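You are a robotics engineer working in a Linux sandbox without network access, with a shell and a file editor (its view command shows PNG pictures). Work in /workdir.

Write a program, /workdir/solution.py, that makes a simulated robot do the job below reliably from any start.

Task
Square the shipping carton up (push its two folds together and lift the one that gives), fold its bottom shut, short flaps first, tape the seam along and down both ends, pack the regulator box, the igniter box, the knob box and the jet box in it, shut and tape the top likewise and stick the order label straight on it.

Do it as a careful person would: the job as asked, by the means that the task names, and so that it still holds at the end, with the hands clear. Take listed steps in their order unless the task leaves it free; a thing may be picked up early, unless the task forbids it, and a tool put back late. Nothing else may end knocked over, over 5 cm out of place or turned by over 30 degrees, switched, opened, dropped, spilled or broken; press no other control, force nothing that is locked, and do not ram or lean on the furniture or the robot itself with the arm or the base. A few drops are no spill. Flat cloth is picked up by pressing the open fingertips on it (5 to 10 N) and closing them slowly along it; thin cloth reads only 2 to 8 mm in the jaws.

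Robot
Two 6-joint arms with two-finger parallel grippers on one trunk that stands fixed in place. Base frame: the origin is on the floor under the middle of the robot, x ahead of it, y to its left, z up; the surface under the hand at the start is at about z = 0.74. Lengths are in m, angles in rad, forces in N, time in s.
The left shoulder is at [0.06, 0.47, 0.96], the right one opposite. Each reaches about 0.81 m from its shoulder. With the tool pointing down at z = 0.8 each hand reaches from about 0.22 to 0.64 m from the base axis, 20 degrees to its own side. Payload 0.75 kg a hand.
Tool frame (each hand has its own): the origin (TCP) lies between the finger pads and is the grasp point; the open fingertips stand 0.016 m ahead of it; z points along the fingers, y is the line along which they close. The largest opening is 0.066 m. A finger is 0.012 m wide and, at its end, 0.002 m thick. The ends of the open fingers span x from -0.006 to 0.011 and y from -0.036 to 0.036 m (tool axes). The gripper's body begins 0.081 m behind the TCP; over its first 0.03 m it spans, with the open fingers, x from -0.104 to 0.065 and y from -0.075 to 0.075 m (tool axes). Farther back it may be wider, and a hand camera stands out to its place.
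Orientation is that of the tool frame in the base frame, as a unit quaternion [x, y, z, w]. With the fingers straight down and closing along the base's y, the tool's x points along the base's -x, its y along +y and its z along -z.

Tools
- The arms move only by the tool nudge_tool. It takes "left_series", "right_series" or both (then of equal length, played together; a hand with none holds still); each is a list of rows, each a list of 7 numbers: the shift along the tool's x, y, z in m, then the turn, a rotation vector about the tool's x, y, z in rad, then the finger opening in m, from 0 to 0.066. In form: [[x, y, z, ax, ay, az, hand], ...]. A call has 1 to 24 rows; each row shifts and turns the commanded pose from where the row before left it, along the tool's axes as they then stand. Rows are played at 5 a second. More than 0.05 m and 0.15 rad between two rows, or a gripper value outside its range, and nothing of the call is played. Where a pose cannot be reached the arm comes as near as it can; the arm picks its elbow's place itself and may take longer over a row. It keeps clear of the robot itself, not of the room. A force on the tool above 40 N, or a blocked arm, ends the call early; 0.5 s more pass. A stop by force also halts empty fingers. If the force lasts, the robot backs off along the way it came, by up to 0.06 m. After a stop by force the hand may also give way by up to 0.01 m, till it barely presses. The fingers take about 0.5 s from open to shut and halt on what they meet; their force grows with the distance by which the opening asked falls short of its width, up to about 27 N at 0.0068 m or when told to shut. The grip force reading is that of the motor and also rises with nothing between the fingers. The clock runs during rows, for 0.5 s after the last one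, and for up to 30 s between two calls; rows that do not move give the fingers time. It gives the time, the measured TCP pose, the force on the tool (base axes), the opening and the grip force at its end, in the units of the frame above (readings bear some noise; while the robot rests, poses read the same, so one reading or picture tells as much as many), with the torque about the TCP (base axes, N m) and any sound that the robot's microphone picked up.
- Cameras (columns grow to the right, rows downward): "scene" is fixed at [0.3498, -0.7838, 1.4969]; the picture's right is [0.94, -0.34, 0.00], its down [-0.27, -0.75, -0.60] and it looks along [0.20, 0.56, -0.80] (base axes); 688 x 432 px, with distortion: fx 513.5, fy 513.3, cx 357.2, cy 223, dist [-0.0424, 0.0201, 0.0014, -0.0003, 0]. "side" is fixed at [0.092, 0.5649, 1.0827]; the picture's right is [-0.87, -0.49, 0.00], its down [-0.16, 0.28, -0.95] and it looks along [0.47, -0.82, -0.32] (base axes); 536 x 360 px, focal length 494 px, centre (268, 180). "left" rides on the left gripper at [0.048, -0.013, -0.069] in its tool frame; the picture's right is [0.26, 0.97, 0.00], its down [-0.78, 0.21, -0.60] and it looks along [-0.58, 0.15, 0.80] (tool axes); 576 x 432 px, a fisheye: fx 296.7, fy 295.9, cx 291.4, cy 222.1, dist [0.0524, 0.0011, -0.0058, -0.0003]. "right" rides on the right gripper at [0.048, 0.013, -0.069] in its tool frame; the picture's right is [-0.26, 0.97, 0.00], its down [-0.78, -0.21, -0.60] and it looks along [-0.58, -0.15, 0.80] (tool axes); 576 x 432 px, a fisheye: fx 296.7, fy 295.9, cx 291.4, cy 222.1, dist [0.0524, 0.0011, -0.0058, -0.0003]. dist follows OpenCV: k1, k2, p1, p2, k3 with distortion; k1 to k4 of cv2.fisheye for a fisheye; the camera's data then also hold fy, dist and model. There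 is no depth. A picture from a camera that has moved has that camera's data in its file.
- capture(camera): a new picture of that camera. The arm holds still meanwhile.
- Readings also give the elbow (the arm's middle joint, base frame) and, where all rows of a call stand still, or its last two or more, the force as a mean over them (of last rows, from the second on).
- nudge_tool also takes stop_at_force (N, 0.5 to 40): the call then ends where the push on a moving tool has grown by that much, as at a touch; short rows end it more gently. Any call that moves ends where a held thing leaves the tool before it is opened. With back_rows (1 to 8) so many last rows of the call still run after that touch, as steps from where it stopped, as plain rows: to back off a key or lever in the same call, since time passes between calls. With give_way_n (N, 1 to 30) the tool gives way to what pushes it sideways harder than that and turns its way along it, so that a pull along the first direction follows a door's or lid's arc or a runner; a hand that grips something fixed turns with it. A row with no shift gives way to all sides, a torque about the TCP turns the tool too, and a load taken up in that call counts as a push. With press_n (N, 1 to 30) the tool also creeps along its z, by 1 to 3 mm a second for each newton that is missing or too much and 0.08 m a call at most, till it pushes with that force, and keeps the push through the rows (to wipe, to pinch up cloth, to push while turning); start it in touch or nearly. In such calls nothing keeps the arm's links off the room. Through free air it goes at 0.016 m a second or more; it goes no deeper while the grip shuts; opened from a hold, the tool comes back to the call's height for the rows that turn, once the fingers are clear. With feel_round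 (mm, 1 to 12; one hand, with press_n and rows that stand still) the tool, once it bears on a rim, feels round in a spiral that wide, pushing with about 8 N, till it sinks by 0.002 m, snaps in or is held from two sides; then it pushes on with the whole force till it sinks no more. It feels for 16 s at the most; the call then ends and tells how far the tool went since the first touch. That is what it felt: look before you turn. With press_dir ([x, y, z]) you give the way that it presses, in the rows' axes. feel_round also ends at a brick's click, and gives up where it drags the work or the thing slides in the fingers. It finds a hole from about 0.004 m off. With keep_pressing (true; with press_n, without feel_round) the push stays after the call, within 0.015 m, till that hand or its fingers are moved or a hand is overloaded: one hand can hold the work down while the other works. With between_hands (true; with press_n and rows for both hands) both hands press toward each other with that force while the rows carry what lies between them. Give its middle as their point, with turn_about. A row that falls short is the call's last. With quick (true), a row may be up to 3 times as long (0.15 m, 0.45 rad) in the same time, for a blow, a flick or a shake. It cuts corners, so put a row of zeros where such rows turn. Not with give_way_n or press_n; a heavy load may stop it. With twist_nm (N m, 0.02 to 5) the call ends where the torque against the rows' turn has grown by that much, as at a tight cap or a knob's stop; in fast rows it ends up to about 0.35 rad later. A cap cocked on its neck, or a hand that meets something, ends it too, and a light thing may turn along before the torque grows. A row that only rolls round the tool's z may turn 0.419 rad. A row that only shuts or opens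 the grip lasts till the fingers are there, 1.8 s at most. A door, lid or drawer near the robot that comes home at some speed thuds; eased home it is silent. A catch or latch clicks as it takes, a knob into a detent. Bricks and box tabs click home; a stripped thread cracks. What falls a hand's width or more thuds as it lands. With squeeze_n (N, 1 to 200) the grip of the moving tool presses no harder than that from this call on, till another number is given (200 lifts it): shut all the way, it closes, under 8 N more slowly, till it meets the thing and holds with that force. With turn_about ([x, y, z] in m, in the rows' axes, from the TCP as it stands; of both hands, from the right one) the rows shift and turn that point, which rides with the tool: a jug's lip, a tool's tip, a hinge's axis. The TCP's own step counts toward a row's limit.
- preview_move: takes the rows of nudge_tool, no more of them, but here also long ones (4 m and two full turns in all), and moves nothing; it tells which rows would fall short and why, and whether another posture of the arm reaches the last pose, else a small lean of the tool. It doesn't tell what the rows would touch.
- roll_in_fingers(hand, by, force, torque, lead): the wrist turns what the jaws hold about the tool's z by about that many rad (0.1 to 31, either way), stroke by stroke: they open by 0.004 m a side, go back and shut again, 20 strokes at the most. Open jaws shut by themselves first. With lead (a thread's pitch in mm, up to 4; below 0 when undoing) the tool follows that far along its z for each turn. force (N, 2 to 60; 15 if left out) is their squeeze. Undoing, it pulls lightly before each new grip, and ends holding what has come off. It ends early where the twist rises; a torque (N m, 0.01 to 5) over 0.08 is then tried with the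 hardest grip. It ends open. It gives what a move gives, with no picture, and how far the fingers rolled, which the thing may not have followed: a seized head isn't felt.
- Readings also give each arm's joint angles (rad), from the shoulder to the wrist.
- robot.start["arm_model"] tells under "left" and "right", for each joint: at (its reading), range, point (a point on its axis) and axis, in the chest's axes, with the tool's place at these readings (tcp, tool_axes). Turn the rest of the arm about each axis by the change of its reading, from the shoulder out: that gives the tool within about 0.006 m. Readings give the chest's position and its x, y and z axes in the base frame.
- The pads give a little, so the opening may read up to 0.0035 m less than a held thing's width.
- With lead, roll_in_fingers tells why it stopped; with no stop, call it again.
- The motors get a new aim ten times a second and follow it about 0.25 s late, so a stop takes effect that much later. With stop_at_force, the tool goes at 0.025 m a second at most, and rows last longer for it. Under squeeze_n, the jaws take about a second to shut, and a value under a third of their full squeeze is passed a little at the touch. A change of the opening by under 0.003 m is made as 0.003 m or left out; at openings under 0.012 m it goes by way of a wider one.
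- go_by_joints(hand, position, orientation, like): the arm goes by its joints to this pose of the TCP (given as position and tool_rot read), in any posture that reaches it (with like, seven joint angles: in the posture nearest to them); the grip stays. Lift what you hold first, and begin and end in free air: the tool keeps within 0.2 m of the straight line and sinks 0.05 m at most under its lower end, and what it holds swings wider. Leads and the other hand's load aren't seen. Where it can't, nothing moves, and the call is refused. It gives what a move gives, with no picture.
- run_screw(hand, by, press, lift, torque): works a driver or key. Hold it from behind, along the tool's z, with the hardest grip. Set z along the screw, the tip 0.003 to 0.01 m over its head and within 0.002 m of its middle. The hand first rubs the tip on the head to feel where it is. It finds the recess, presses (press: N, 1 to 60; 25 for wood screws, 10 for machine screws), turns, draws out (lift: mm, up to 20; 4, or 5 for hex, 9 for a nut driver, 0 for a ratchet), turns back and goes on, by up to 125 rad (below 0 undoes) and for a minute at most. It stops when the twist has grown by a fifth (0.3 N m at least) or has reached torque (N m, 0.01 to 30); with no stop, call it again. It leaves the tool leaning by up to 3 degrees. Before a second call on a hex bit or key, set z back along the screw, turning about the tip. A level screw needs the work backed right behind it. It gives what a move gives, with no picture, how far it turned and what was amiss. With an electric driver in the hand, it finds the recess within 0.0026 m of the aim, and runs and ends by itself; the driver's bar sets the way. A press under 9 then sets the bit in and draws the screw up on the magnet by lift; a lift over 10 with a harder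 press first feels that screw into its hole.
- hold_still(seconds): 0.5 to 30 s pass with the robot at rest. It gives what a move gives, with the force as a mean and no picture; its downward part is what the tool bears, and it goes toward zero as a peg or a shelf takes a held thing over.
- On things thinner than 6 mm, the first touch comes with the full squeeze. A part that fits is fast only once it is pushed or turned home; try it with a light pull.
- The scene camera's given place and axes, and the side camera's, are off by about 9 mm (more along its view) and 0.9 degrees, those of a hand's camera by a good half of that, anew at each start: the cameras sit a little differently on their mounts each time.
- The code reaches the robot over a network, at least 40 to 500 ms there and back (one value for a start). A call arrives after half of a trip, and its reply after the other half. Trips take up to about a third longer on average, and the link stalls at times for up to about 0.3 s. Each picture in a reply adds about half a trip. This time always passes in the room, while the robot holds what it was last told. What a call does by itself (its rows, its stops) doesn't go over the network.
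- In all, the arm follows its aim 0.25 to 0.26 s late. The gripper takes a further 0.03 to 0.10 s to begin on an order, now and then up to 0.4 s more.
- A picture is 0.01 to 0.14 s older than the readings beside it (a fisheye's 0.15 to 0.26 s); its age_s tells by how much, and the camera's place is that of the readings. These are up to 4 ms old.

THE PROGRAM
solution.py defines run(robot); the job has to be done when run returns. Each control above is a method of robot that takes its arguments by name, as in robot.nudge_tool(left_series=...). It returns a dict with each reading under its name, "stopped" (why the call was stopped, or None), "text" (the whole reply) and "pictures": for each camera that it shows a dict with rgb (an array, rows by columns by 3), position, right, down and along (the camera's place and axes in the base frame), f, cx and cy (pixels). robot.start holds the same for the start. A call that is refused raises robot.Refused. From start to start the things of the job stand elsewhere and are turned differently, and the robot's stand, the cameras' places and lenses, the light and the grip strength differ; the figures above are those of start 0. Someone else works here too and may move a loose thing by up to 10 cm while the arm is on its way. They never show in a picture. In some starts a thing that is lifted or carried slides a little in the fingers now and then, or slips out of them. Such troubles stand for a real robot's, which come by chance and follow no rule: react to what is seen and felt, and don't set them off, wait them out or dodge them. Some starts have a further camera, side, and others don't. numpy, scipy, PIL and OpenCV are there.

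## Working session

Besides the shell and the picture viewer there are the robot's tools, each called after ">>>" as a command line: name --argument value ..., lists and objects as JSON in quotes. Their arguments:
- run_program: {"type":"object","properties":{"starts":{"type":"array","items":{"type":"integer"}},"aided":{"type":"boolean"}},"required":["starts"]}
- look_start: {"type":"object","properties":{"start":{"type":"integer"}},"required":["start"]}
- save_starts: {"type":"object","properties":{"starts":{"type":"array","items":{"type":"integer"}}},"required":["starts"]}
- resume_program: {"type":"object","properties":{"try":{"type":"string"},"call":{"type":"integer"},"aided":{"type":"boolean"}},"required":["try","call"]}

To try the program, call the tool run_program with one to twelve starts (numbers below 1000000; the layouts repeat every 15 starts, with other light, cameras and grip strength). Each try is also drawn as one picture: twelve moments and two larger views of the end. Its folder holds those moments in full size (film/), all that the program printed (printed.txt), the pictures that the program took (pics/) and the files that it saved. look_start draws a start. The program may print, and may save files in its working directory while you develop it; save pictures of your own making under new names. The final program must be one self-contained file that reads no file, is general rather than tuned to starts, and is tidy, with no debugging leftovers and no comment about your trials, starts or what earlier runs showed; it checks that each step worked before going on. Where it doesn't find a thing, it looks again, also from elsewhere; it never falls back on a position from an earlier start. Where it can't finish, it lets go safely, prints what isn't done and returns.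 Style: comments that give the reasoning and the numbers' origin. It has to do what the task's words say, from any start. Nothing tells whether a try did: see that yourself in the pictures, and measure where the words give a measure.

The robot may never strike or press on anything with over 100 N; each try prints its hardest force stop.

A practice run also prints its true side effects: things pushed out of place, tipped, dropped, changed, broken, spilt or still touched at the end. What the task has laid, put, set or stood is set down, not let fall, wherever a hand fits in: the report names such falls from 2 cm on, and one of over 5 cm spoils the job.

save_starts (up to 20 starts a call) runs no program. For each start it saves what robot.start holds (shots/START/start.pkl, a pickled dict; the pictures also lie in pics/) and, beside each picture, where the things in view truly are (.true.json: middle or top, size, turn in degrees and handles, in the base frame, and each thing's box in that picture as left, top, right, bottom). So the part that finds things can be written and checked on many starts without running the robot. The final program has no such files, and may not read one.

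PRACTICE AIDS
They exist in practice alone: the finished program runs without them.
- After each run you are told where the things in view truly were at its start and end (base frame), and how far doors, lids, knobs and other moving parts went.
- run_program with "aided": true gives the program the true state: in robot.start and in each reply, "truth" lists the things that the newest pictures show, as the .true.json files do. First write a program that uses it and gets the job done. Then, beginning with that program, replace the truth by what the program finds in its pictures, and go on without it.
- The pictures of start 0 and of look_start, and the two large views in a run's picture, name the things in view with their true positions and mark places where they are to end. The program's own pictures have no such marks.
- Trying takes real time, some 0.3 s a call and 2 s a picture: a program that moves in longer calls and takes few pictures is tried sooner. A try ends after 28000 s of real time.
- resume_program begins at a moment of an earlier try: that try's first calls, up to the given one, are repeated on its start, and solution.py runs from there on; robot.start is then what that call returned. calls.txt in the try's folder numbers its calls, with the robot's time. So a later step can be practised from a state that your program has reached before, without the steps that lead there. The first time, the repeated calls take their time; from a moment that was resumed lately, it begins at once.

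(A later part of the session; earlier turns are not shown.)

```bash
cd /workdir/dev; ls; wc -l lib0.py cam0.py lib1.py gun0.py steps0.py; cat lib0.py cam0.py
```

```text
L.py
cam0.py
crop
e1.py
e10.py
e11.py
e12.py
e13.py
e14.py
e15.py
e16.py
e17.py
e18.py
e19.py
e2.py
e20.py
e21.py
e22.py
e23.py
e24.py
e25.py
e26.py
e27.py
e28.py
e29.py
e3.py
e30.py
e31.py
e3b.py
e3c.py
e4.py
e5.py
e6.py
e7.py
e8.py
e9.py
gun0.py
lg
lib0.py
lib1.py
mk
mont.py
pm
steps0.py
stow0.py
   47 lib0.py
   32 cam0.py
  202 lib1.py
   24 gun0.py
  127 steps0.py
  432 total
import glob, re, numpy as np, cv2, pickle, os, json
from scipy.spatial.transform import Rotation as Rot
np.set_printoptions(precision=4, suppress=True, linewidth=200)
X, Y, Z = np.eye(3)
def unit(v):
    v=np.asarray(v,float); return v/np.linalg.norm(v)
def rot(v): return Rot.from_rotvec(np.asarray(v,float)).as_matrix()
def rotvec(R): return Rot.from_matrix(R).as_rotvec()
def rz(a): return rot(Z*a)
def frame(z, y):
    z=unit(z); y=unit(np.asarray(y,float)-z*np.dot(y,z))
    return np.column_stack([np.cross(y,z),y,z])
DOWN=frame(-Z,Y)
UPPER,FORE,TOOL,BEND=0.3058,0.3000,0.1997,0.196
SH={'left':np.array([0.06,0.47,0.96]),'right':np.array([0.06,-0.47,0.96])}
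LIM=np.array([[-3.054,3.054],[-1.815,1.2217],[0.035,3.106],[-3.054,3.054],[-1.8326,2.199],[-3.054,3.054]])
T0=np.column_stack([Z,-Y,X])*1.0
T0=np.column_stack([-Z,Y,X])
def mir(side): return np.array([-1,1,1,-1,1,-1.]) if side=='left' else np.ones(6)
def fk(side,q,full=False):
    q=np.asarray(q)*mir(side)
    R=rz(q[0]); e=SH[side]+R@rot(Y*(q[1]+BEND))@Z*UPPER
    R=R@rot(Y*(q[1]+q[2]-np.pi/2)); w=e+R[:,0]*FORE
    R=R@rot(X*q[3])@rot(Y*q[4])@rot(X*q[5])
    p=w+R[:,0]*TOOL
    return (p,R@T0,e,w) if full else (p,R@T0)
def ik(side,p,R):
    w=p-R[:,2]*TOOL-SH[side]; d=np.linalg.norm(w)
    if d>UPPER+FORE-1e-3: return []
    q1=np.arctan2(w[1],w[0]); el=np.arctan2(np.hypot(w[0],w[1]),w[2])
    a=np.arccos((UPPER**2+d*d-FORE**2)/(2*UPPER*d)); b=np.arccos((UPPER**2+FORE**2-d*d)/(2*UPPER*FORE))
    q2=el-a-BEND; q3=np.pi-b+BEND
    M=(rz(q1)@rot(Y*(q2+q3-np.pi/2))).T@R@T0.T
    out=[]
    for s in (1,-1):
        q5=s*np.arccos(np.clip(M[0,0],-1,1))
        q4=np.arctan2(s*M[1,0],-s*M[2,0]); q6=np.arctan2(s*M[0,1],s*M[0,2])
        q=np.array([q1,q2,q3,q4,q5,q6])*mir(side)
        if np.all(q>LIM[:,0]) and np.all(q<LIM[:,1]): out.append(q)
    return out
LOG=None
def log(*a):
    global LOG
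    if LOG is None: LOG=open('log.txt','w')
    print(*a,file=LOG); LOG.flush()
CAMP={'left':np.array([0.048,-0.013,-0.069]),'right':np.array([0.048,0.013,-0.069])}
CAMR={'left':np.array([[0.26,0.97,0],[-0.78,0.21,-0.6],[-0.58,0.15,0.8]]).T,'right':np.array([[-0.26,0.97,0],[-0.78,-0.21,-0.6],[-0.58,-0.15,0.8]]).T}
class Cam:
    def __init__(s,d):
        s.rgb=d.get('rgb'); s.p=np.array(d['position'],float)
        U,_,V=np.linalg.svd(np.column_stack([d['right'],d['down'],d['along']])); s.R=U@V
        s.f=np.array([d['f'],d.get('fy',d['f'])]); s.c=np.array([d['cx'],d['cy']],float)
        s.dist=np.array(d.get('dist',np.zeros(5)),float); s.fish=d.get('model')=='fisheye'
    def bend(s,v):
        if s.fish:
            r=np.hypot(v[...,0],v[...,1])+1e-12; t=np.arctan2(r,v[...,2]); k=s.dist; t2=np.minimum(t*t,2.2)
            return v[...,:2]*(t*(1+t2*(k[0]+t2*(k[1]+t2*(k[2]+t2*k[3]))))/r)[...,None]
        z=np.maximum(v[...,2],1e-3); x,y=v[...,0]/z,v[...,1]/z; k1,k2,p1,p2,k3=s.dist; r2=np.minimum(x*x+y*y,1.5)
        g=1+r2*(k1+r2*(k2+r2*k3))
        return np.stack([x*g+2*p1*x*y+p2*(r2+2*x*x),y*g+p1*(r2+2*y*y)+2*p2*x*y],-1)
    def pix(s,P): return s.bend((np.asarray(P,float)-s.p)@s.R)*s.f+s.c
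    def ray(s,uv):
        m=(np.asarray(uv,float)-s.c)/s.f; a=m.copy()
        def vec(a):
            if s.fish:
                t=np.linalg.norm(a,axis=-1,keepdims=True)+1e-12
                return np.concatenate([a*np.sin(t)/t,np.cos(t)],-1)
            v=np.concatenate([a,np.ones_like(a[...,:1])],-1); return v/np.linalg.norm(v,axis=-1,keepdims=True)
        for _ in range(12): a=a+(m-s.bend(vec(a)))*0.9
        return vec(a)@s.R.T
    def hit(s,uv,z):
        d=s.ray(uv); return s.p+d*((z-s.p[2])/d[...,2:])
    def top(s,x0,x1,y0,y1,z,res):
        xs=np.arange(x1,x0,-res); ys=np.arange(y1,y0,-res)
        P=np.stack(np.broadcast_arrays(xs[:,None],ys[None,:],z),-1); uv=s.pix(P).astype(np.float32)
        return cv2.remap(s.rgb,uv[...,0],uv[...,1],cv2.INTER_CUBIC)
def loadcam(f):
    f=f[:-4] if f.endswith('.png') else f
    d=json.load(open(f+'.json')); d['rgb']=cv2.imread(f+'.png')[...,::-1].copy(); return Cam(d)
```

```bash
cd /workdir/dev; cat lib1.py
```

```text
OPEN=0.066
TIP=np.array([0,0,0.016])
def band(side,q):
    p,R,e,w=fk(side,q,True); r=lambda a:np.hypot(*(a-SH[side])[:2]); load=(r(p)+r(w))/2
    mid=np.array([0,0.2+3.2*(load-0.39),-0.1,0,0.15,0]); half=np.array([0.17,1.0+1.4*(load-0.39),0.45,0.2,0.25,0.22])
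    return np.radians(np.array([mid-half,mid+half]))
def between(a,b,step=0.02,turn=0.09,n=None):
    (p0,R0),(p,R)=a,b; p=np.asarray(p,float); w=rotvec(R0.T@R)
    if n is None: n=max(1,int(np.ceil(np.linalg.norm(p-p0)/step)),int(np.ceil(np.linalg.norm(w)/turn)))
    return [(p0+(p-p0)*i/n,R0@rot(w*i/n)) for i in range(1,n+1)]
HULL=np.array([[0,y,0.016] for y in(-0.036,0.036)]+[[x,y,-0.081] for x in(-0.104,-0.02,0.065) for y in(-0.075,0,0.075)]+[[0.09,0,-0.06],[0.09,0,-0.11],[-0.104,0,-0.14],[0.045,0,-0.2],[-0.045,0,-0.2],[0,0.045,-0.2],[0,-0.045,-0.2]])
class Hand:
    def __init__(s,side): s.side=side; s.way=np.zeros(6,int); s.grip=OPEN
    def read(s,r):
        k=s.side
        s.p=np.array(r[k+'_position']); s.R=Rot.from_quat(r[k+'_tool_rot']).as_matrix()
        s.F=np.array(r.get(k+'_mean force',r[k+'_contact_force'])); s.M=np.array(r[k+'_moment']); s.gap=r[k+'_finger_gap']; s.gf=r[k+'_gripper_force']
        s.q=np.delete(r[k+'_joint angles'],2); q=s.near(s.p,s.R,s.q)
        if q is not None and np.abs(q-s.q).max()<0.01: s.q=q
    def near(s,p,R,q0=None):
        q0=s.q if q0 is None else q0
        c=ik(s.side,np.asarray(p,float),R)
        return min(c,key=lambda q:np.abs(q-q0).sum()) if c else None
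    def here(s): s.dp,s.dR,s.qd=s.p.copy(),s.R.copy(),s.q.copy()
    def sync(s): s.cp,s.cR=s.p.copy(),s.R.copy(); s.here()
    def settle(s,q0):
        """after a move in free air: joints that moved lie at the edge of their friction band"""
        qc=s.near(s.cp,s.cR); B=band(s.side,s.q)
        if qc is not None:
            e=np.clip(s.q-qc,B[0],B[1]); edge=B[s.way,np.arange(6)]
            e=np.where((s.q-q0)*(1-2*s.way)>0.006,edge,e)
            s.cp,s.cR=fk(s.side,s.q-e)
        s.here()
    def commands(s,path):
        out=[]; p0,R0=s.cp,s.cR; bad=None
        for p,R in path:
            qd=s.near(p,R,s.qd)
            if qd is None: bad=p; pc,Rc=p,R
            else:
                if np.abs(qd-s.qd).max()>0.6: log('JUMP',s.side,qd,s.qd)
                d=qd-s.qd; m=np.abs(d)>0.0015; s.way=np.where(m,(d<0).astype(int),s.way); s.qd=np.where(m,qd,s.qd)
                pc,Rc=fk(s.side,qd-band(s.side,qd)[s.way,np.arange(6)])
            n=np.linalg.norm(pc-p0)
            if n>0.049: pc=p0+(pc-p0)*0.049/n
            w=rotvec(R0.T@Rc); n=np.linalg.norm(w)
            if n>0.148: Rc=R0@rot(w*0.148/n)
            out.append((pc,Rc)); p0,R0=pc,Rc
        s.dp,s.dR=np.asarray(p,float),R
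        if bad is not None: log('UNREACHABLE',s.side,bad)
        return out
class Bot:
    def __init__(s,robot):
        s.robot=robot; s.n=0; s.L=Hand('left'); s.R=Hand('right'); s.truth={}; s.mem={}
        r=robot.start
        if 'left_position' not in r: r=robot.hold_still(seconds=0.5); s.n+=1
        s.take(r)
        for h in (s.L,s.R): h.sync()
    def take(s,r):
        if 'left_position' in r: s.L.read(r); s.R.read(r); s.clock=r['clock']
        if 'truth' in r: s.truth={t['name'].replace('shipping carton ','').replace('shipping ',''):t for t in r['truth']}
        s.last=r
    def call(s,name,**k):
        r=getattr(s.robot,name)(**k); s.n+=1; s.take(r); return r
    def snap(s,cam): return Cam(s.call('capture',camera=cam)['pictures'][cam])
    def follow(s,paths,free=(),**k):
        """paths: {hand: [(p,R),...]}; hands in 'free' touch nothing"""
        n=max(len(v) for v in paths.values())+1
        cmd={h:h.commands(v+[v[-1]]*(n-len(v))) for h,v in paths.items()}
        q0={h:h.q.copy() for h in paths}
        for i in range(0,n,24):
            a={}; ends={}; m=min(24,n-i)
            for h in (s.L,s.R):
                p0,R0=h.cp,h.cR; rows=[]
                for p,R in (cmd[h][i:i+24] if h in cmd else [(p0,R0)]*m):
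                    rows.append([*map(float,R0.T@(p-p0)),*map(float,rotvec(R0.T@R)),float(h.grip)] if h in cmd else [0.]*6+[float(h.grip)]); p0,R0=p,R
                a[h.side+'_series']=rows; ends[h]=(h.cp,p0,R0)
            r=s.call('nudge_tool',**a,**k)
            for h in paths: h.cp,h.cR=ends[h][1:]
            extra=[l[:150] for l in r['text'].split('\n') if not l.startswith(('left_','right_','chest','clock','left joints','right joints','stops so'))]
            if 'out of reach' in r['text']: r['stopped']=r['stopped'] or 'short'
            if r['stopped']: break
        for h in paths: log(s.n,h.side[0],h.p.round(3),'miss',((h.p-h.dp)*1000).round(),np.degrees(rotvec(h.R@h.dR.T)).round(),'F',h.F.round(),'g',round(h.gap*1000,1),*extra); extra=[]
        if r['stopped']:
            for h in (s.L,s.R):
                if "row's line" in r['text']:
                    if h not in cmd: continue
                    j=min(int(re.search(r'in row (\d+)',r['text']).group(1))-1+i,n-1)
                    p0=ends[h][0] if j==i else cmd[h][j-1][0]; d=cmd[h][j][0]-p0
                    h.cp=p0+d*((h.p-p0)@d)/(d@d) if d@d>1e-10 else p0; h.cR=cmd[h][j][1]; h.here()
                else: h.sync()
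        else:
            for h in free: h.settle(q0[h])
        return r
    def press(s,h,path,force,way,lead=3):
        d=path[len(path)//2][1].T@way
        r=s.follow({h:[(h.dp,h.dR)]*lead+path},press_n=force,press_dir=[float(v) for v in d])
        k=way*((h.p-h.dp)@way); h.cp=h.cp+k; h.dp=h.dp+k
        return r
    def go(s,goals,step=0.02,turn=0.09,fix=0,touch=(),tol=0.002,**k):
        """goals {hand:(p,R)}; hands in 'touch' are in contact"""
        for it in range(fix+1):
            if it and all(np.linalg.norm(h.p-g[0])<tol for h,g in goals.items() if h not in touch): break
            n=max(len(between((h.dp,h.dR),g,step,turn)) for h,g in goals.items())
            r=s.follow({h:between((h.dp,h.dR),g,n=n) for h,g in goals.items()},[h for h in goals if h not in touch],**k)
            if r['stopped']: break
        return r
    def shift(s,h,d,touch=False,**k): return s.go({h:(h.dp+d,h.dR)},touch=[h] if touch else (),**k)
    def jaws(s,grips,rows=3,**k):
        for h,g in grips.items(): h.grip=g
        r=s.call('nudge_tool',**{h.side+'_series':[[0.]*6+[float(h.grip)]]*rows for h in (s.L,s.R)},**k)
        log(s.n,'jaws',*[(h.side[0],round(h.gap*1000,1),h.gf) for h in grips],r['stopped'] or '')
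    def room(s,side,q):
        p,R=fk(side,q); P=p+HULL@R.T; d=P[:,2]-0.80
        c=s.mem.get('obst')
        if c is not None:
            C,t,top=c; e=np.abs(np.c_[(P-C)@t,(P-C)@np.cross(Z,t)])-[0.125,0.09]; e=np.c_[e,P[:,2]-top]
            d=np.minimum(d,np.linalg.norm(np.maximum(e,0),axis=1)+np.minimum(e.max(1),0))
        return min(d.min(),(0.72+0.4*(P[:,2]-0.9)-P[:,0]).min(),np.maximum(P[:,0]-0.16,P[:,2]-0.86).min())
    def route(s,h,q1):
        q0=h.qd; S=np.linspace(0,1,21); best=None
        need=np.minimum(0.03,np.minimum(s.room(h.side,q0)-0.003+0.2*S,s.room(h.side,q1)-0.003+0.2*(1-S)))
        for up in np.arange(0,0.8,0.1):
            f=lambda x:q0+(q1-q0)*x-np.array([0,up,0,0,0,0])*np.sin(np.pi*x)
            m=min(s.room(h.side,f(x))-n for x,n in zip(S,need))
            if not best or m>best[0]: best=(m,up,[fk(h.side,f(x)) for x in np.linspace(0,1,201)])
            if m>=0: break
        ps=best[2]; cost=np.cumsum([0]+[max(np.linalg.norm(c[0]-a[0])/0.04,np.linalg.norm(rotvec(a[1].T@c[1]))/0.13) for a,c in zip(ps,ps[1:])])
        n=int(np.ceil(cost[-1]))+1; log('route',h.side,'up',best[1],round(best[0],3),n)
        return [ps[min(200,i)] for i in np.searchsorted(cost,np.linspace(0,cost[-1],n+1)[1:-1])]+[ps[-1]]
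    def joints(s,h,p,R,like=None):
        q=h.near(p,R,like)
        if q[4]*h.q[4]<0:
            log('BRANCH'); k=h.q.copy(); k[:3]=np.array([0.2,-0.2,1.4]); s.follow({h:s.route(h,k)},[h]); k[3:]=q[3:]; pk,Rk=fk(h.side,k)
            s.call('go_by_joints',hand=h.side,position=[float(v) for v in pk],orientation=[float(v) for v in Rot.from_matrix(Rk).as_quat()],like=[float(v) for v in np.insert(k,2,0)]); h.cp,h.cR=pk,Rk; h.here()
        return s.follow({h:s.route(h,q)},[h])
    def save(s,name):
        d={k:v for k,v in s.__dict__.items() if k not in('robot','last')}
        pickle.dump(dict(d,L=s.L.__dict__,R=s.R.__dict__),open(f'state_{name}.pkl','wb')); log('SAVED',name,'clock',s.clock)
    def load(s,run,name):
        d=pickle.load(open(glob.glob(f'/workdir/runs/{run}*/state_{name}.pkl')[0],'rb'))
        s.L.__dict__.update(d.pop('L')); s.R.__dict__.update(d.pop('R')); d['n']+=s.n
        if abs(d.get('clock',s.clock)-s.clock)>2: raise SystemExit(f"wrong call: clock {s.clock} for {d['clock']}")
        s.__dict__.update(d)
def cstate(b,tag=''):
    t=b.truth; c=t.get('carton')
    s=' '.join(f"{''.join(w[0] for w in k.split())}={v['now']:.0f}" for k,v in sorted(t.items()) if 'now' in v and abs(v['now'])>1.5 and k not in('back wall',))
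    log('   >>',tag,c and (c['centre'],c['yaw'],c['tilt']),s)
def aim(side,cam,target,up):
    al=unit(np.array(target)-cam); dn=unit(-np.array(up,float)+al*np.dot(up,al))
    C=np.column_stack([np.cross(dn,al),dn,al]); U,_,V=np.linalg.svd(CAMR[side]); R=C@(U@V).T
    return np.array(cam)-R@CAMP[side],R
def at(P,R,t): return (np.asarray(P,float)-R@np.asarray(t,float),R)
def cframe(b):
    c=b.truth['carton']; a=np.radians(c['yaw']); u=np.array([np.cos(a),np.sin(a),0]); return np.array([*c['centre'][:2],0.74]),u,np.cross(Z,u)
def wall(b):
    for k in('left wall','right wall'):
        if k in b.truth: return b.truth[k]['now']
    return 180-b.truth['back wall']['now']
def chain(side,poses,margin=0.05):
    """joint paths that run through all poses without a jump"""
    out=[]
    for q in ik(side,*poses[0]):
        qs=[q]
        for p,R in poses[1:]:
            c=ik(side,p,R)
            if not c: break
            q=min(c,key=lambda k:np.abs(k-q).sum())
            if np.abs(q-qs[-1]).max()>0.9: break
            qs.append(q)
        else:
            if np.all(np.array(qs)>LIM[:,0]+margin) and np.all(np.array(qs)<LIM[:,1]-margin): out.append(np.array(qs))
    return out
def cpose(b):
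    """true carton: front wall centre, axes u, v (to the top), n (inward), wall angle"""
    t=b.truth; v=u=None
    for k in('left wall','right wall','back wall'):
        if k in t: v=-unit(t[k]['axis'])
    for k,s in(('front bottom flap',-1),('front top flap',1),('back bottom flap',1),('back top flap',-1)):
        if k in t: u=s*unit(t[k]['axis'])
    u=unit(u-v*(u@v)); return np.array(t['carton']['centre']),u,v,np.cross(u,v),wall(b)
def stand(b):
    """true standing carton: centre on the table, long axis u (to the right), v = Z x u, direction w of the short walls"""
    O,u,ax,n,th=cpose(b); a=np.radians(th); w=u*np.cos(a)+n*np.sin(a); C=O+w*0.087; C[2]=0.74
    u=unit(u*[1,1,0]); w=unit(w*[1,1,0])
    if u[1]>0: u=-u
    b.mem['obst']=(C,u,O[2]+0.137)
    v=np.cross(Z,u)
    return C,u,v,w*np.sign(w@v)
def az(a): return np.array([np.cos(np.radians(a)),np.sin(np.radians(a)),0])
def dense(poses,step=0.03,turn=0.15):
    return [poses[0]]+[k for a,c in zip(poses,poses[1:]) for k in between(a,c,step,turn)]
def pick(h,options,reach=0.595,far=0.02):
    """options: [(cost,poses,tag)] -> tag, joint chain of the cheapest feasible one"""
    best=None
    for cost,poses,tag in options:
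        if best and cost>=best[0]: continue
        if max(np.linalg.norm(p-R[:,2]*TOOL-SH[h.side]) for p,R in poses)>reach: continue
        for ch in chain(h.side,dense(poses)):
            c=cost+far*np.abs(ch[0]-h.q).sum()+0.5*(ch[0][4]<0)
            if not best or c<best[0]: best=(c,tag,ch)
    if not best: raise SystemExit('no posture for '+h.side)
    log('pick',h.side,best[1],best[2][0].round(1),best[2][-1].round(1)); return best[1],best[2]
```

```bash
cd /workdir/dev; cat gun0.py steps0.py
```

```text
ROLLER=np.array([0.1415,-0.0505,0.0])
def gun_grip(tilt=35,a=-0.06,c=-0.004,flip=True):
    t=np.radians(tilt); return np.array([a,-0.02,c]),frame([np.sin(t),0,-np.cos(t)],[0,-1 if flip else 1,0])
def gun_tool(G,P,RG):
    """tool pose for roller centre P and gun axes RG"""
    return P+RG@(G[0]-ROLLER),RG@G[1]
def gun_axes(t,lean):
    f=np.radians(lean); a=-Z*np.cos(f)-t*np.sin(f); bb=-t*np.cos(f)+Z*np.sin(f); return np.column_stack([a,bb,np.cross(a,bb)])
def look(b,h,cam,target,up=(0,0,-1)):
    p,R=aim(h.side,np.array(cam,float),target,up); return p,R
def gstate(b,P,RG):
    g=b.truth.get('red tape gun'); 
    if g: log('   gun',g['centre'],g['foot_top_z'],'err',((np.array(g['centre'])-(P-RG@ROLLER))*1000).round(),[k for k in b.truth if 'tape' in k and 'gun' not in k])
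from scipy.optimize import least_squares
def gtrue(b,G):
    g=b.truth['red tape gun']; R0=b.R.R@G[1].T; c=np.array(g['centre']); hv=np.array(g['handles'][0])-c
    def res(w):
        M=rot(w)@R0; return np.r_[(M@[-0.0932,-0.0181,0]-hv)*1000,(np.degrees(np.arccos(M[2,2]))-g['tilt'])*2,(M[:,1]-R0[:,1])*30]
    return c,rot(least_squares(res,np.zeros(3)).x)@R0
def regrip(b,G):
    c,M=gtrue(b,G); return M.T@(b.R.p-c),M.T@b.R.R
def gshow(b,G,C,t):
    c,M=gtrue(b,G); P=c+M@ROLLER-C*[1,1,0]; side=np.cross(Z,t)
    log('   gun roller',(np.array([P@t,P@side,P[2]])*1000).round(),'lean',round(np.degrees(np.arctan2(-M[:,0]@t,-M[2,0]))),'roll',round(np.degrees(M[2,2])),'yaw',round(np.degrees(M[:,2]@t)),'F',b.R.F.round(),[k for k in b.truth if 'tape' in k and 'gun' not in k],re.findall(r'.*(?:sound|hear|micro).*',b.last['text']))
def carry(b,C1,psi,lift=0.015):
    L,R=b.L,b.R; C,u,v,w=stand(b); M=rz(np.radians(psi)-np.arctan2(-u[1],-u[0])); C1=np.array([*C1,0.74]); R.grip=0.05
    def path(be,k):
        be=np.radians(be); Rr=frame(-Z*np.cos(be)-u*np.sin(be),v*k); P=C-v*0.087+Z*(b.truth['carton']['centre'][2]-0.74+0.112)
        return [(P-Rr[:,2]*0.06+Z*0.02,Rr),(P,Rr),(P+Z*lift,Rr),(C1+M@(P-C)+Z*lift,M@Rr),(C1+M@(P-C)-Z*0.002,M@Rr)]
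    tag,ch=pick(R,[(be/100,path(be,k),(be,k)) for be in(0,15,30,45) for k in(1,-1)]); p=path(*tag)
    b.joints(R,*p[0],like=ch[0]); b.go({R:p[0]},fix=1); b.go({R:p[1]},fix=1,step=0.01); b.jaws({R:0})
    for k in p[2:]: b.go({R:k},step=0.01,turn=0.06,fix=k is p[-1])
    b.jaws({R:0.04}); b.shift(R,-R.dR[:,2]*0.06+Z*0.02); cstate(b)
def longs(b,zh=0.927):
    L,R=b.L,b.R; C,u,v,w=stand(b); L.grip=R.grip=0.04; S={L:1,R:-1}; E={L:-1,R:1}; sg={}
    def pose(h,f,r=0.062,tau=10,beta=45,out=0.0,e=0.025,g=0.04,k=None):
        s=S[h]; f=np.radians(f); t=np.radians(tau); be=np.radians(beta); k=k or sg[h]
        P=C*[1,1,0]+Z*zh+v*s*0.087+u*E[h]*e+r*(Z*np.cos(f)-s*v*np.sin(f))+out*(s*v*np.cos(f)+Z*np.sin(f))
        return at(P,frame(-v*s*np.sin(t)-(Z*np.cos(be)+u*E[h]*np.sin(be))*np.cos(t),v*s*k),[0,k*g/2,0.016])
    for h in(L,R):
        sg[h],ch=pick(h,[(0,[pose(h,f,k=k) for f in range(0,91,10)],k) for k in(1,-1) if pose(h,0,k=k)[1][2,0]<0])
        p,Rr=pose(h,0,out=0.012); b.joints(h,p+Z*0.06,Rr,like=ch[0])
    b.go({h:pose(h,0,out=0.012) for h in S},fix=1); cstate(b)
    for f0,f1 in((-8,35),(35,98)):
        b.follow({h:[pose(h,f,r=np.interp(f,[40,90],[0.066,0.053])) for f in np.linspace(f0,f1,int(abs(f1-f0)/4)+2)] for h in S}); cstate(b,f1)
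    L.grip=0.066; b.go({L:pose(L,98,r=0.053,g=0.066)},touch=[L],step=0.004); b.go({L:pose(L,98,r=0.053,g=0.066,tau=0)},touch=[L]); cstate(b)
    b.shift(R,-R.dR[:,2]*0.08+Z*0.03); C,u,v,w=stand(b); k=np.sign(L.R[:,1]@v); be=np.radians(50)
    b.go({L:at(C*[1,1,0]+Z*(zh-0.014)+u*0.045,frame(-Z*np.cos(be)+u*np.sin(be),v*k),TIP)},touch=[L],step=0.008); cstate(b)
def fetch(b,Cg,yaw,zt=0.929):
    L,R=b.L,b.R; G=gun_grip(35,-0.04); RG=rz(np.radians(yaw)); p,Rt=Cg+RG@G[0],RG@G[1]; C,u,v,w=stand(b); t=-u
    def raised(e,yw,xy,dz=0):
        e=np.radians(e); return np.array([*xy,0.74+0.193*np.sin(e)+0.025*np.cos(e)+dz]),rz(np.radians(yw))@rot(Y*e)@G[1]
    psi=np.degrees(np.arctan2(t[1],t[0])); xy=np.array([0.43,-0.52])
    lift=[raised(e,yaw,p[:2]+(xy-p[:2])*e/50) for e in range(0,51,5)]
    swing=[raised(np.interp(y,[110,psi+90],[50,90]),y,xy,np.interp(y,[yaw,yaw+20],[0,0.06])) for y in np.linspace(yaw,psi+90,16)]
    pre=gun_tool(G,C*[1,1,0]-t*0.17+Z*(zt-0.055),gun_axes(t,-30))
    _,ch=pick(R,[(0,[(p+Z*0.14,Rt)]+lift+swing+[pre],0)],reach=0.603)
    b.joints(R,p+Z*0.14,Rt,like=ch[0]); R.grip=0.05
    b.go({R:(p+Z*0.05,Rt)},fix=1); b.snap('right'); b.go({R:(p,Rt)},step=0.01,fix=1); b.jaws({R:0})
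    b.follow({R:dense(lift,0.012,0.06)}); log(regrip(b,G)[1][:,2],G[1][:,2])
    b.follow({R:dense(swing,0.02,0.1)},[R]); b.go({R:pre},fix=1); G=b.mem['G']=regrip(b,G); log(G); b.go({R:gun_tool(G,C*[1,1,0]-t*0.16+Z*(zt-0.055),gun_axes(t,-30))},fix=1); gshow(b,G,C,t)
def stroke(b,C,t,zt):
    L,R=b.L,b.R; G=b.mem['G']; v=-np.cross(Z,t); O=C*[1,1,0]+Z*zt
    def path(*pts): return dense([(R.dp,R.dR)]+[gun_tool(G,O+t*s+Z*z,gun_axes(t,f)) for s,z,f in pts],0.006,0.05)[1:]
    def mv(*pts): b.follow({R:path(*pts)}); gshow(b,G,C,t); cstate(b,pts[-1])
    b.shift(L,-Z*0.012,touch=True)
    mv((-0.15,-0.055,-20),(-0.104,-0.055,-20)); mv((-0.104,-0.008,-20)); mv((-0.114,0.006,-20),(-0.118,0.018,-16),(-0.119,0.018,-8),(-0.119,-0.006,-8),(-0.07,-0.007,0))
    b.shift(L,Z*0.065); L.grip=0
    def side(dz,e=0.062): 
        d=unit(t*np.cos(1.1)+v*np.sin(1.1)); be=np.radians(45); return at(C*[1,1,0]+v*e+Z*(zt+dz),frame(-Z*np.cos(be)-d*np.sin(be),np.cross(Z,d)*np.sign(L.R[:,1]@np.cross(Z,d))),TIP)
    b.go({L:side(0.02)},fix=1); b.go({L:side(-0.026)},touch=[L],step=0.006)
    mv((0.02,-0.009,15),(0.11,-0.014,48)); b.go({L:side(-0.028,0.012)},touch=[L],step=0.01); mv((0.134,-0.012,50),(0.141,-0.01,52),(0.106,-0.008,52)); mv((0.106,-0.05,52)); b.snap('left')
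    mv((0.14,-0.057,45),(0.15,-0.057,20)); mv((0.16,-0.057,8)); mv((0.2,-0.057,8)); mv((0.24,-0.057,8))
    b.shift(L,Z*0.1+v*0.05)
def peek(b,h,cam,tg):
    p,Rr=aim(h.side,np.array(cam),tg,Z); b.jaws({h:OPEN})
    _,ch=pick(h,[(0,[(p,Rr)],0)],reach=0.603); b.joints(h,p,Rr,like=ch[0]); b.snap(h.side)
def stow(b,Cg,yaw,t):
    L,R=b.L,b.R; G=b.mem['G']; RG=rz(np.radians(yaw)); p=Cg+RG@G[0]
    def raised(e,yw,xy,dz=0):
        e=np.radians(e); return np.array([*xy,0.74+0.193*np.sin(e)+0.025*np.cos(e)+dz]),rz(np.radians(yw))@rot(Y*e)@G[1]
    psi=np.degrees(np.arctan2(t[1],t[0])); xy=np.array([0.43,-0.52])
    lift=[raised(e,yaw,p[:2]+(xy-p[:2])*e/50,0.01*(e>0)) for e in range(0,51,5)]
    swing=[raised(np.interp(y,[110,psi+90],[50,90]),y,xy,np.interp(y,[yaw,yaw+20],[0.01,0.06])) for y in np.linspace(yaw,psi+90,16)]
    b.shift(R,Z*0.12); b.go({R:(swing[-1][0]*[1,1,0]+Z*R.dp[2],swing[-1][1])},step=0.03)
    b.follow({R:dense([(R.dp,R.dR)]+swing[::-1],0.02,0.1)[1:]},[R]); log(b.truth.get('red tape gun'))
    b.follow({R:dense(lift[::-1],0.012,0.06)}); log(b.truth.get('red tape gun')); b.snap('scene')
    b.jaws({R:0.05}); b.shift(R,-R.dR[:,2]*0.05+Z*0.08); log(b.truth.get('red tape gun'))

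def shorts(b,zh):
    L,R=b.L,b.R; C,u,v,w=stand(b); g=L.grip=R.grip=0.04; S={L:-1,R:1}; sg={}
    def pose(h,f,r=0.066,tau=30,out=0.002,e=0.0,k=None):
        s=S[h]; f=np.radians(f); t=np.radians(tau); k=k or sg[h]
        P=C*[1,1,0]+Z*zh+u*s*0.117+v*s*e+r*(Z*np.cos(f)-s*u*np.sin(f))+out*(s*u*np.cos(f)+Z*np.sin(f))
        return at(P,frame(-u*s*np.sin(t)-Z*np.cos(t),u*s*k),[0,k*g/2,0.016])
    for h in(L,R):
        sg[h],ch=pick(h,[(0,[pose(h,f,k=k) for f in range(0,131,10)],k) for k in(1,-1) if pose(h,0,k=k)[1][:,0]@v<0]); p,Rr=pose(h,0,out=0.012)
        b.joints(h,p+Z*0.08,Rr,like=ch[0])
    b.go({h:pose(h,0,out=0.012) for h in S},fix=1); cstate(b)
    for f0,f1 in((-8,50),(50,120),(120,60)):
        b.follow({h:[pose(h,f,r=np.interp(f,[90,120],[0.066,0.04]),tau=np.interp(f,[80,125],[30,15])) for f in np.linspace(f0,f1,int(abs(f1-f0)/4)+2)] for h in S}); cstate(b,f1)
    b.go({h:(h.dp+Z*0.03,h.dR) for h in(L,R)}); C,u,v,w=stand(b)
    def pose(h,g,d,tau=5,out=0.008,e=0.015):
        s=S[h]; t=np.radians(tau); k=sg[h]
        P=C*[1,1,0]+Z*(zh-d)+u*s*(0.124+out)-v*e
        return at(P,frame(-u*s*np.sin(t)-Z*np.cos(t),u*s*k),[0,k*g/2,0.016])
    def to(g,d,**k):
        L.grip=R.grip=g; b.go({h:pose(h,g,d) for h in S},**k); cstate(b,(g,d,L.gap,R.gap))
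    to(0.064,-0.04,fix=1); to(0.064,0.035,touch=[L,R],step=0.006)
    for g in(0.045,0.03,0.02,0.014): to(g,0.035,touch=[L,R],step=0.002)
    b.snap('left'); to(0.064,0.035,touch=[L,R],step=0.004); to(0.064,-0.05,step=0.01); b.go({h:(h.dp+Z*0.06,h.dR) for h in(L,R)})
def move_box(b,name,P1,a1,tilts=(0,10,-10,20,-20,30,-30),over=0.98,side=0,via=None):
    """P1: centre of the box's underside; a1: direction of its long side"""
    L=b.L; T=b.truth[name+' box'] if name+' box' in b.truth else b.mem[name]; sz=np.array(T['size']); P0=np.array(T['centre'])-Z*sz[2]/2; a0=az(T['yaw']+90*(sz[1]>sz[0])); w=min(sz[:2]); opts=[]
    dz=sz[2]-0.005
    def path(k0,k1,be):
        out=[]
        for P,a in((P0,a0*k0),(P1,a1*k1)):
            Rr=frame(-Z*np.cos(np.radians(be))+a*np.sin(np.radians(be)),np.cross(Z,a)); out.append((P+Z*dz,Rr))
        (p0,R0),(p1,R1)=out; up=lambda p,z:p*[1,1,0]+Z*max(z,p[2]+0.05); q1=p1 if via is None else p1+via
        return [(up(p0,0.85),R0),(p0,R0),(up(p0,over),R0),(up(q1,over),R1),(q1+Z*0.012,R1),(p1+Z*0.008,R1),(p1-Z*0.001,R1),(up(q1,over),R1)]
    for k0 in(1,-1):
        for k1 in(1,-1):
            for be in tilts:
                p=path(k0,k1,be)
                if side and p[-1][1][:,0]@a1*side<0: continue
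                opts.append((abs(be)/100+0.05*np.linalg.norm(rotvec(p[0][1].T@p[-1][1])),p,(k0,k1,be)))
    tag,ch=pick(L,opts); p=path(*tag); L.grip=OPEN
    b.joints(L,*p[0],like=ch[0]); b.go({L:p[0]},fix=1); b.go({L:p[1]},step=0.01,fix=1); b.jaws({L:0})
    b.go({L:p[2]}); b.go({L:p[3]},fix=1); b.go({L:p[4]},step=0.012); cstate(b); b.go({L:p[5]},step=0.008); b.go({L:p[6]},step=0.004,touch=[L]); b.jaws({L:min(OPEN,w+0.014)}); b.go({L:p[7]}); cstate(b)
    log('   box',name,b.truth.get(name+' box',{}).get('centre'),'aim',P1+Z*sz[2]/2)
    b.mem[name]=dict(T,centre=P1+Z*sz[2]/2,yaw=np.degrees(np.arctan2(a1[1],a1[0]))-90*(sz[1]>sz[0]))
def flip(b,C,t,B,yaw):
    L,R=b.L,b.R; L.grip=R.grip=0.056; S={L:1,R:-1}; v=-np.cross(Z,t); C=C*[1,1,0]+Z*0.848; M=np.array([0.43,-0.06,0.96]); B=np.array([*B,0.823]); ax=unit(t*0.124+v*0.089)
    def pose(h,Cc,rho,gam,out,yw,k):
        Q=rz(np.radians(yw))@rot(ax*np.radians(rho)); n=-S[h]*unit(t+v); g=np.radians(gam)
        P=Cc+Q@(S[h]*(t*0.124+v*0.089)-n*out)
        return at(P,Q@frame(n*np.cos(g)-Z*np.sin(g),k*np.cross(n,Z)),[0,0,0.016-0.028/np.cos(g)])
    q=-0.011; g=25
    def path(h,k,w):
        key=[(C+Z*0.1,0,g,0.06,0),(C,0,g,0.03,0),(C,0,g,q,0),(C+Z*0.04,0,g,q,0),(M,0,0,q,0),(M,w*90,0,q,0),(M,w*180,0,q,0),(B+Z*0.04,w*180,-g,q,yaw),(B-Z*0.003,w*180,-g,q,yaw),(B,w*180,-g,0.03,yaw),(B+Z*0.09,w*180,-g,0.07,yaw)]
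        return [[pose(h,*[np.asarray(x)+(np.asarray(y)-x)*s for x,y in zip(a,c)],k) for s in np.linspace(0,1,n+1)] for a,c,n in zip(key,key[1:],(5,8,5,10,15,15,12,8,4,4))]
    for w in(-1,1):
        try: ch={h:pick(h,[(0,sum(path(h,k,w),[]),k) for k in(1,-1) if pose(h,C,0,0,0,0,k)[1][2,0]>0]) for h in S}; break
        except SystemExit: pass
    P={h:path(h,ch[h][0],w) for h in S}
    for h in S: p,Rr=P[h][0][0]; b.joints(h,p,Rr,like=ch[h][1][0])
    b.go({h:P[h][0][0] for h in S}); b.go({h:P[h][0][-1] for h in S},fix=1); cstate(b)
    for i in range(1,10):
        b.follow({h:P[h][i][1:] for h in S},S if i>7 else ()); cstate(b,i)
        if i==2 and b.truth['carton']['centre'][2]<0.895: b.snap('left'); return
```

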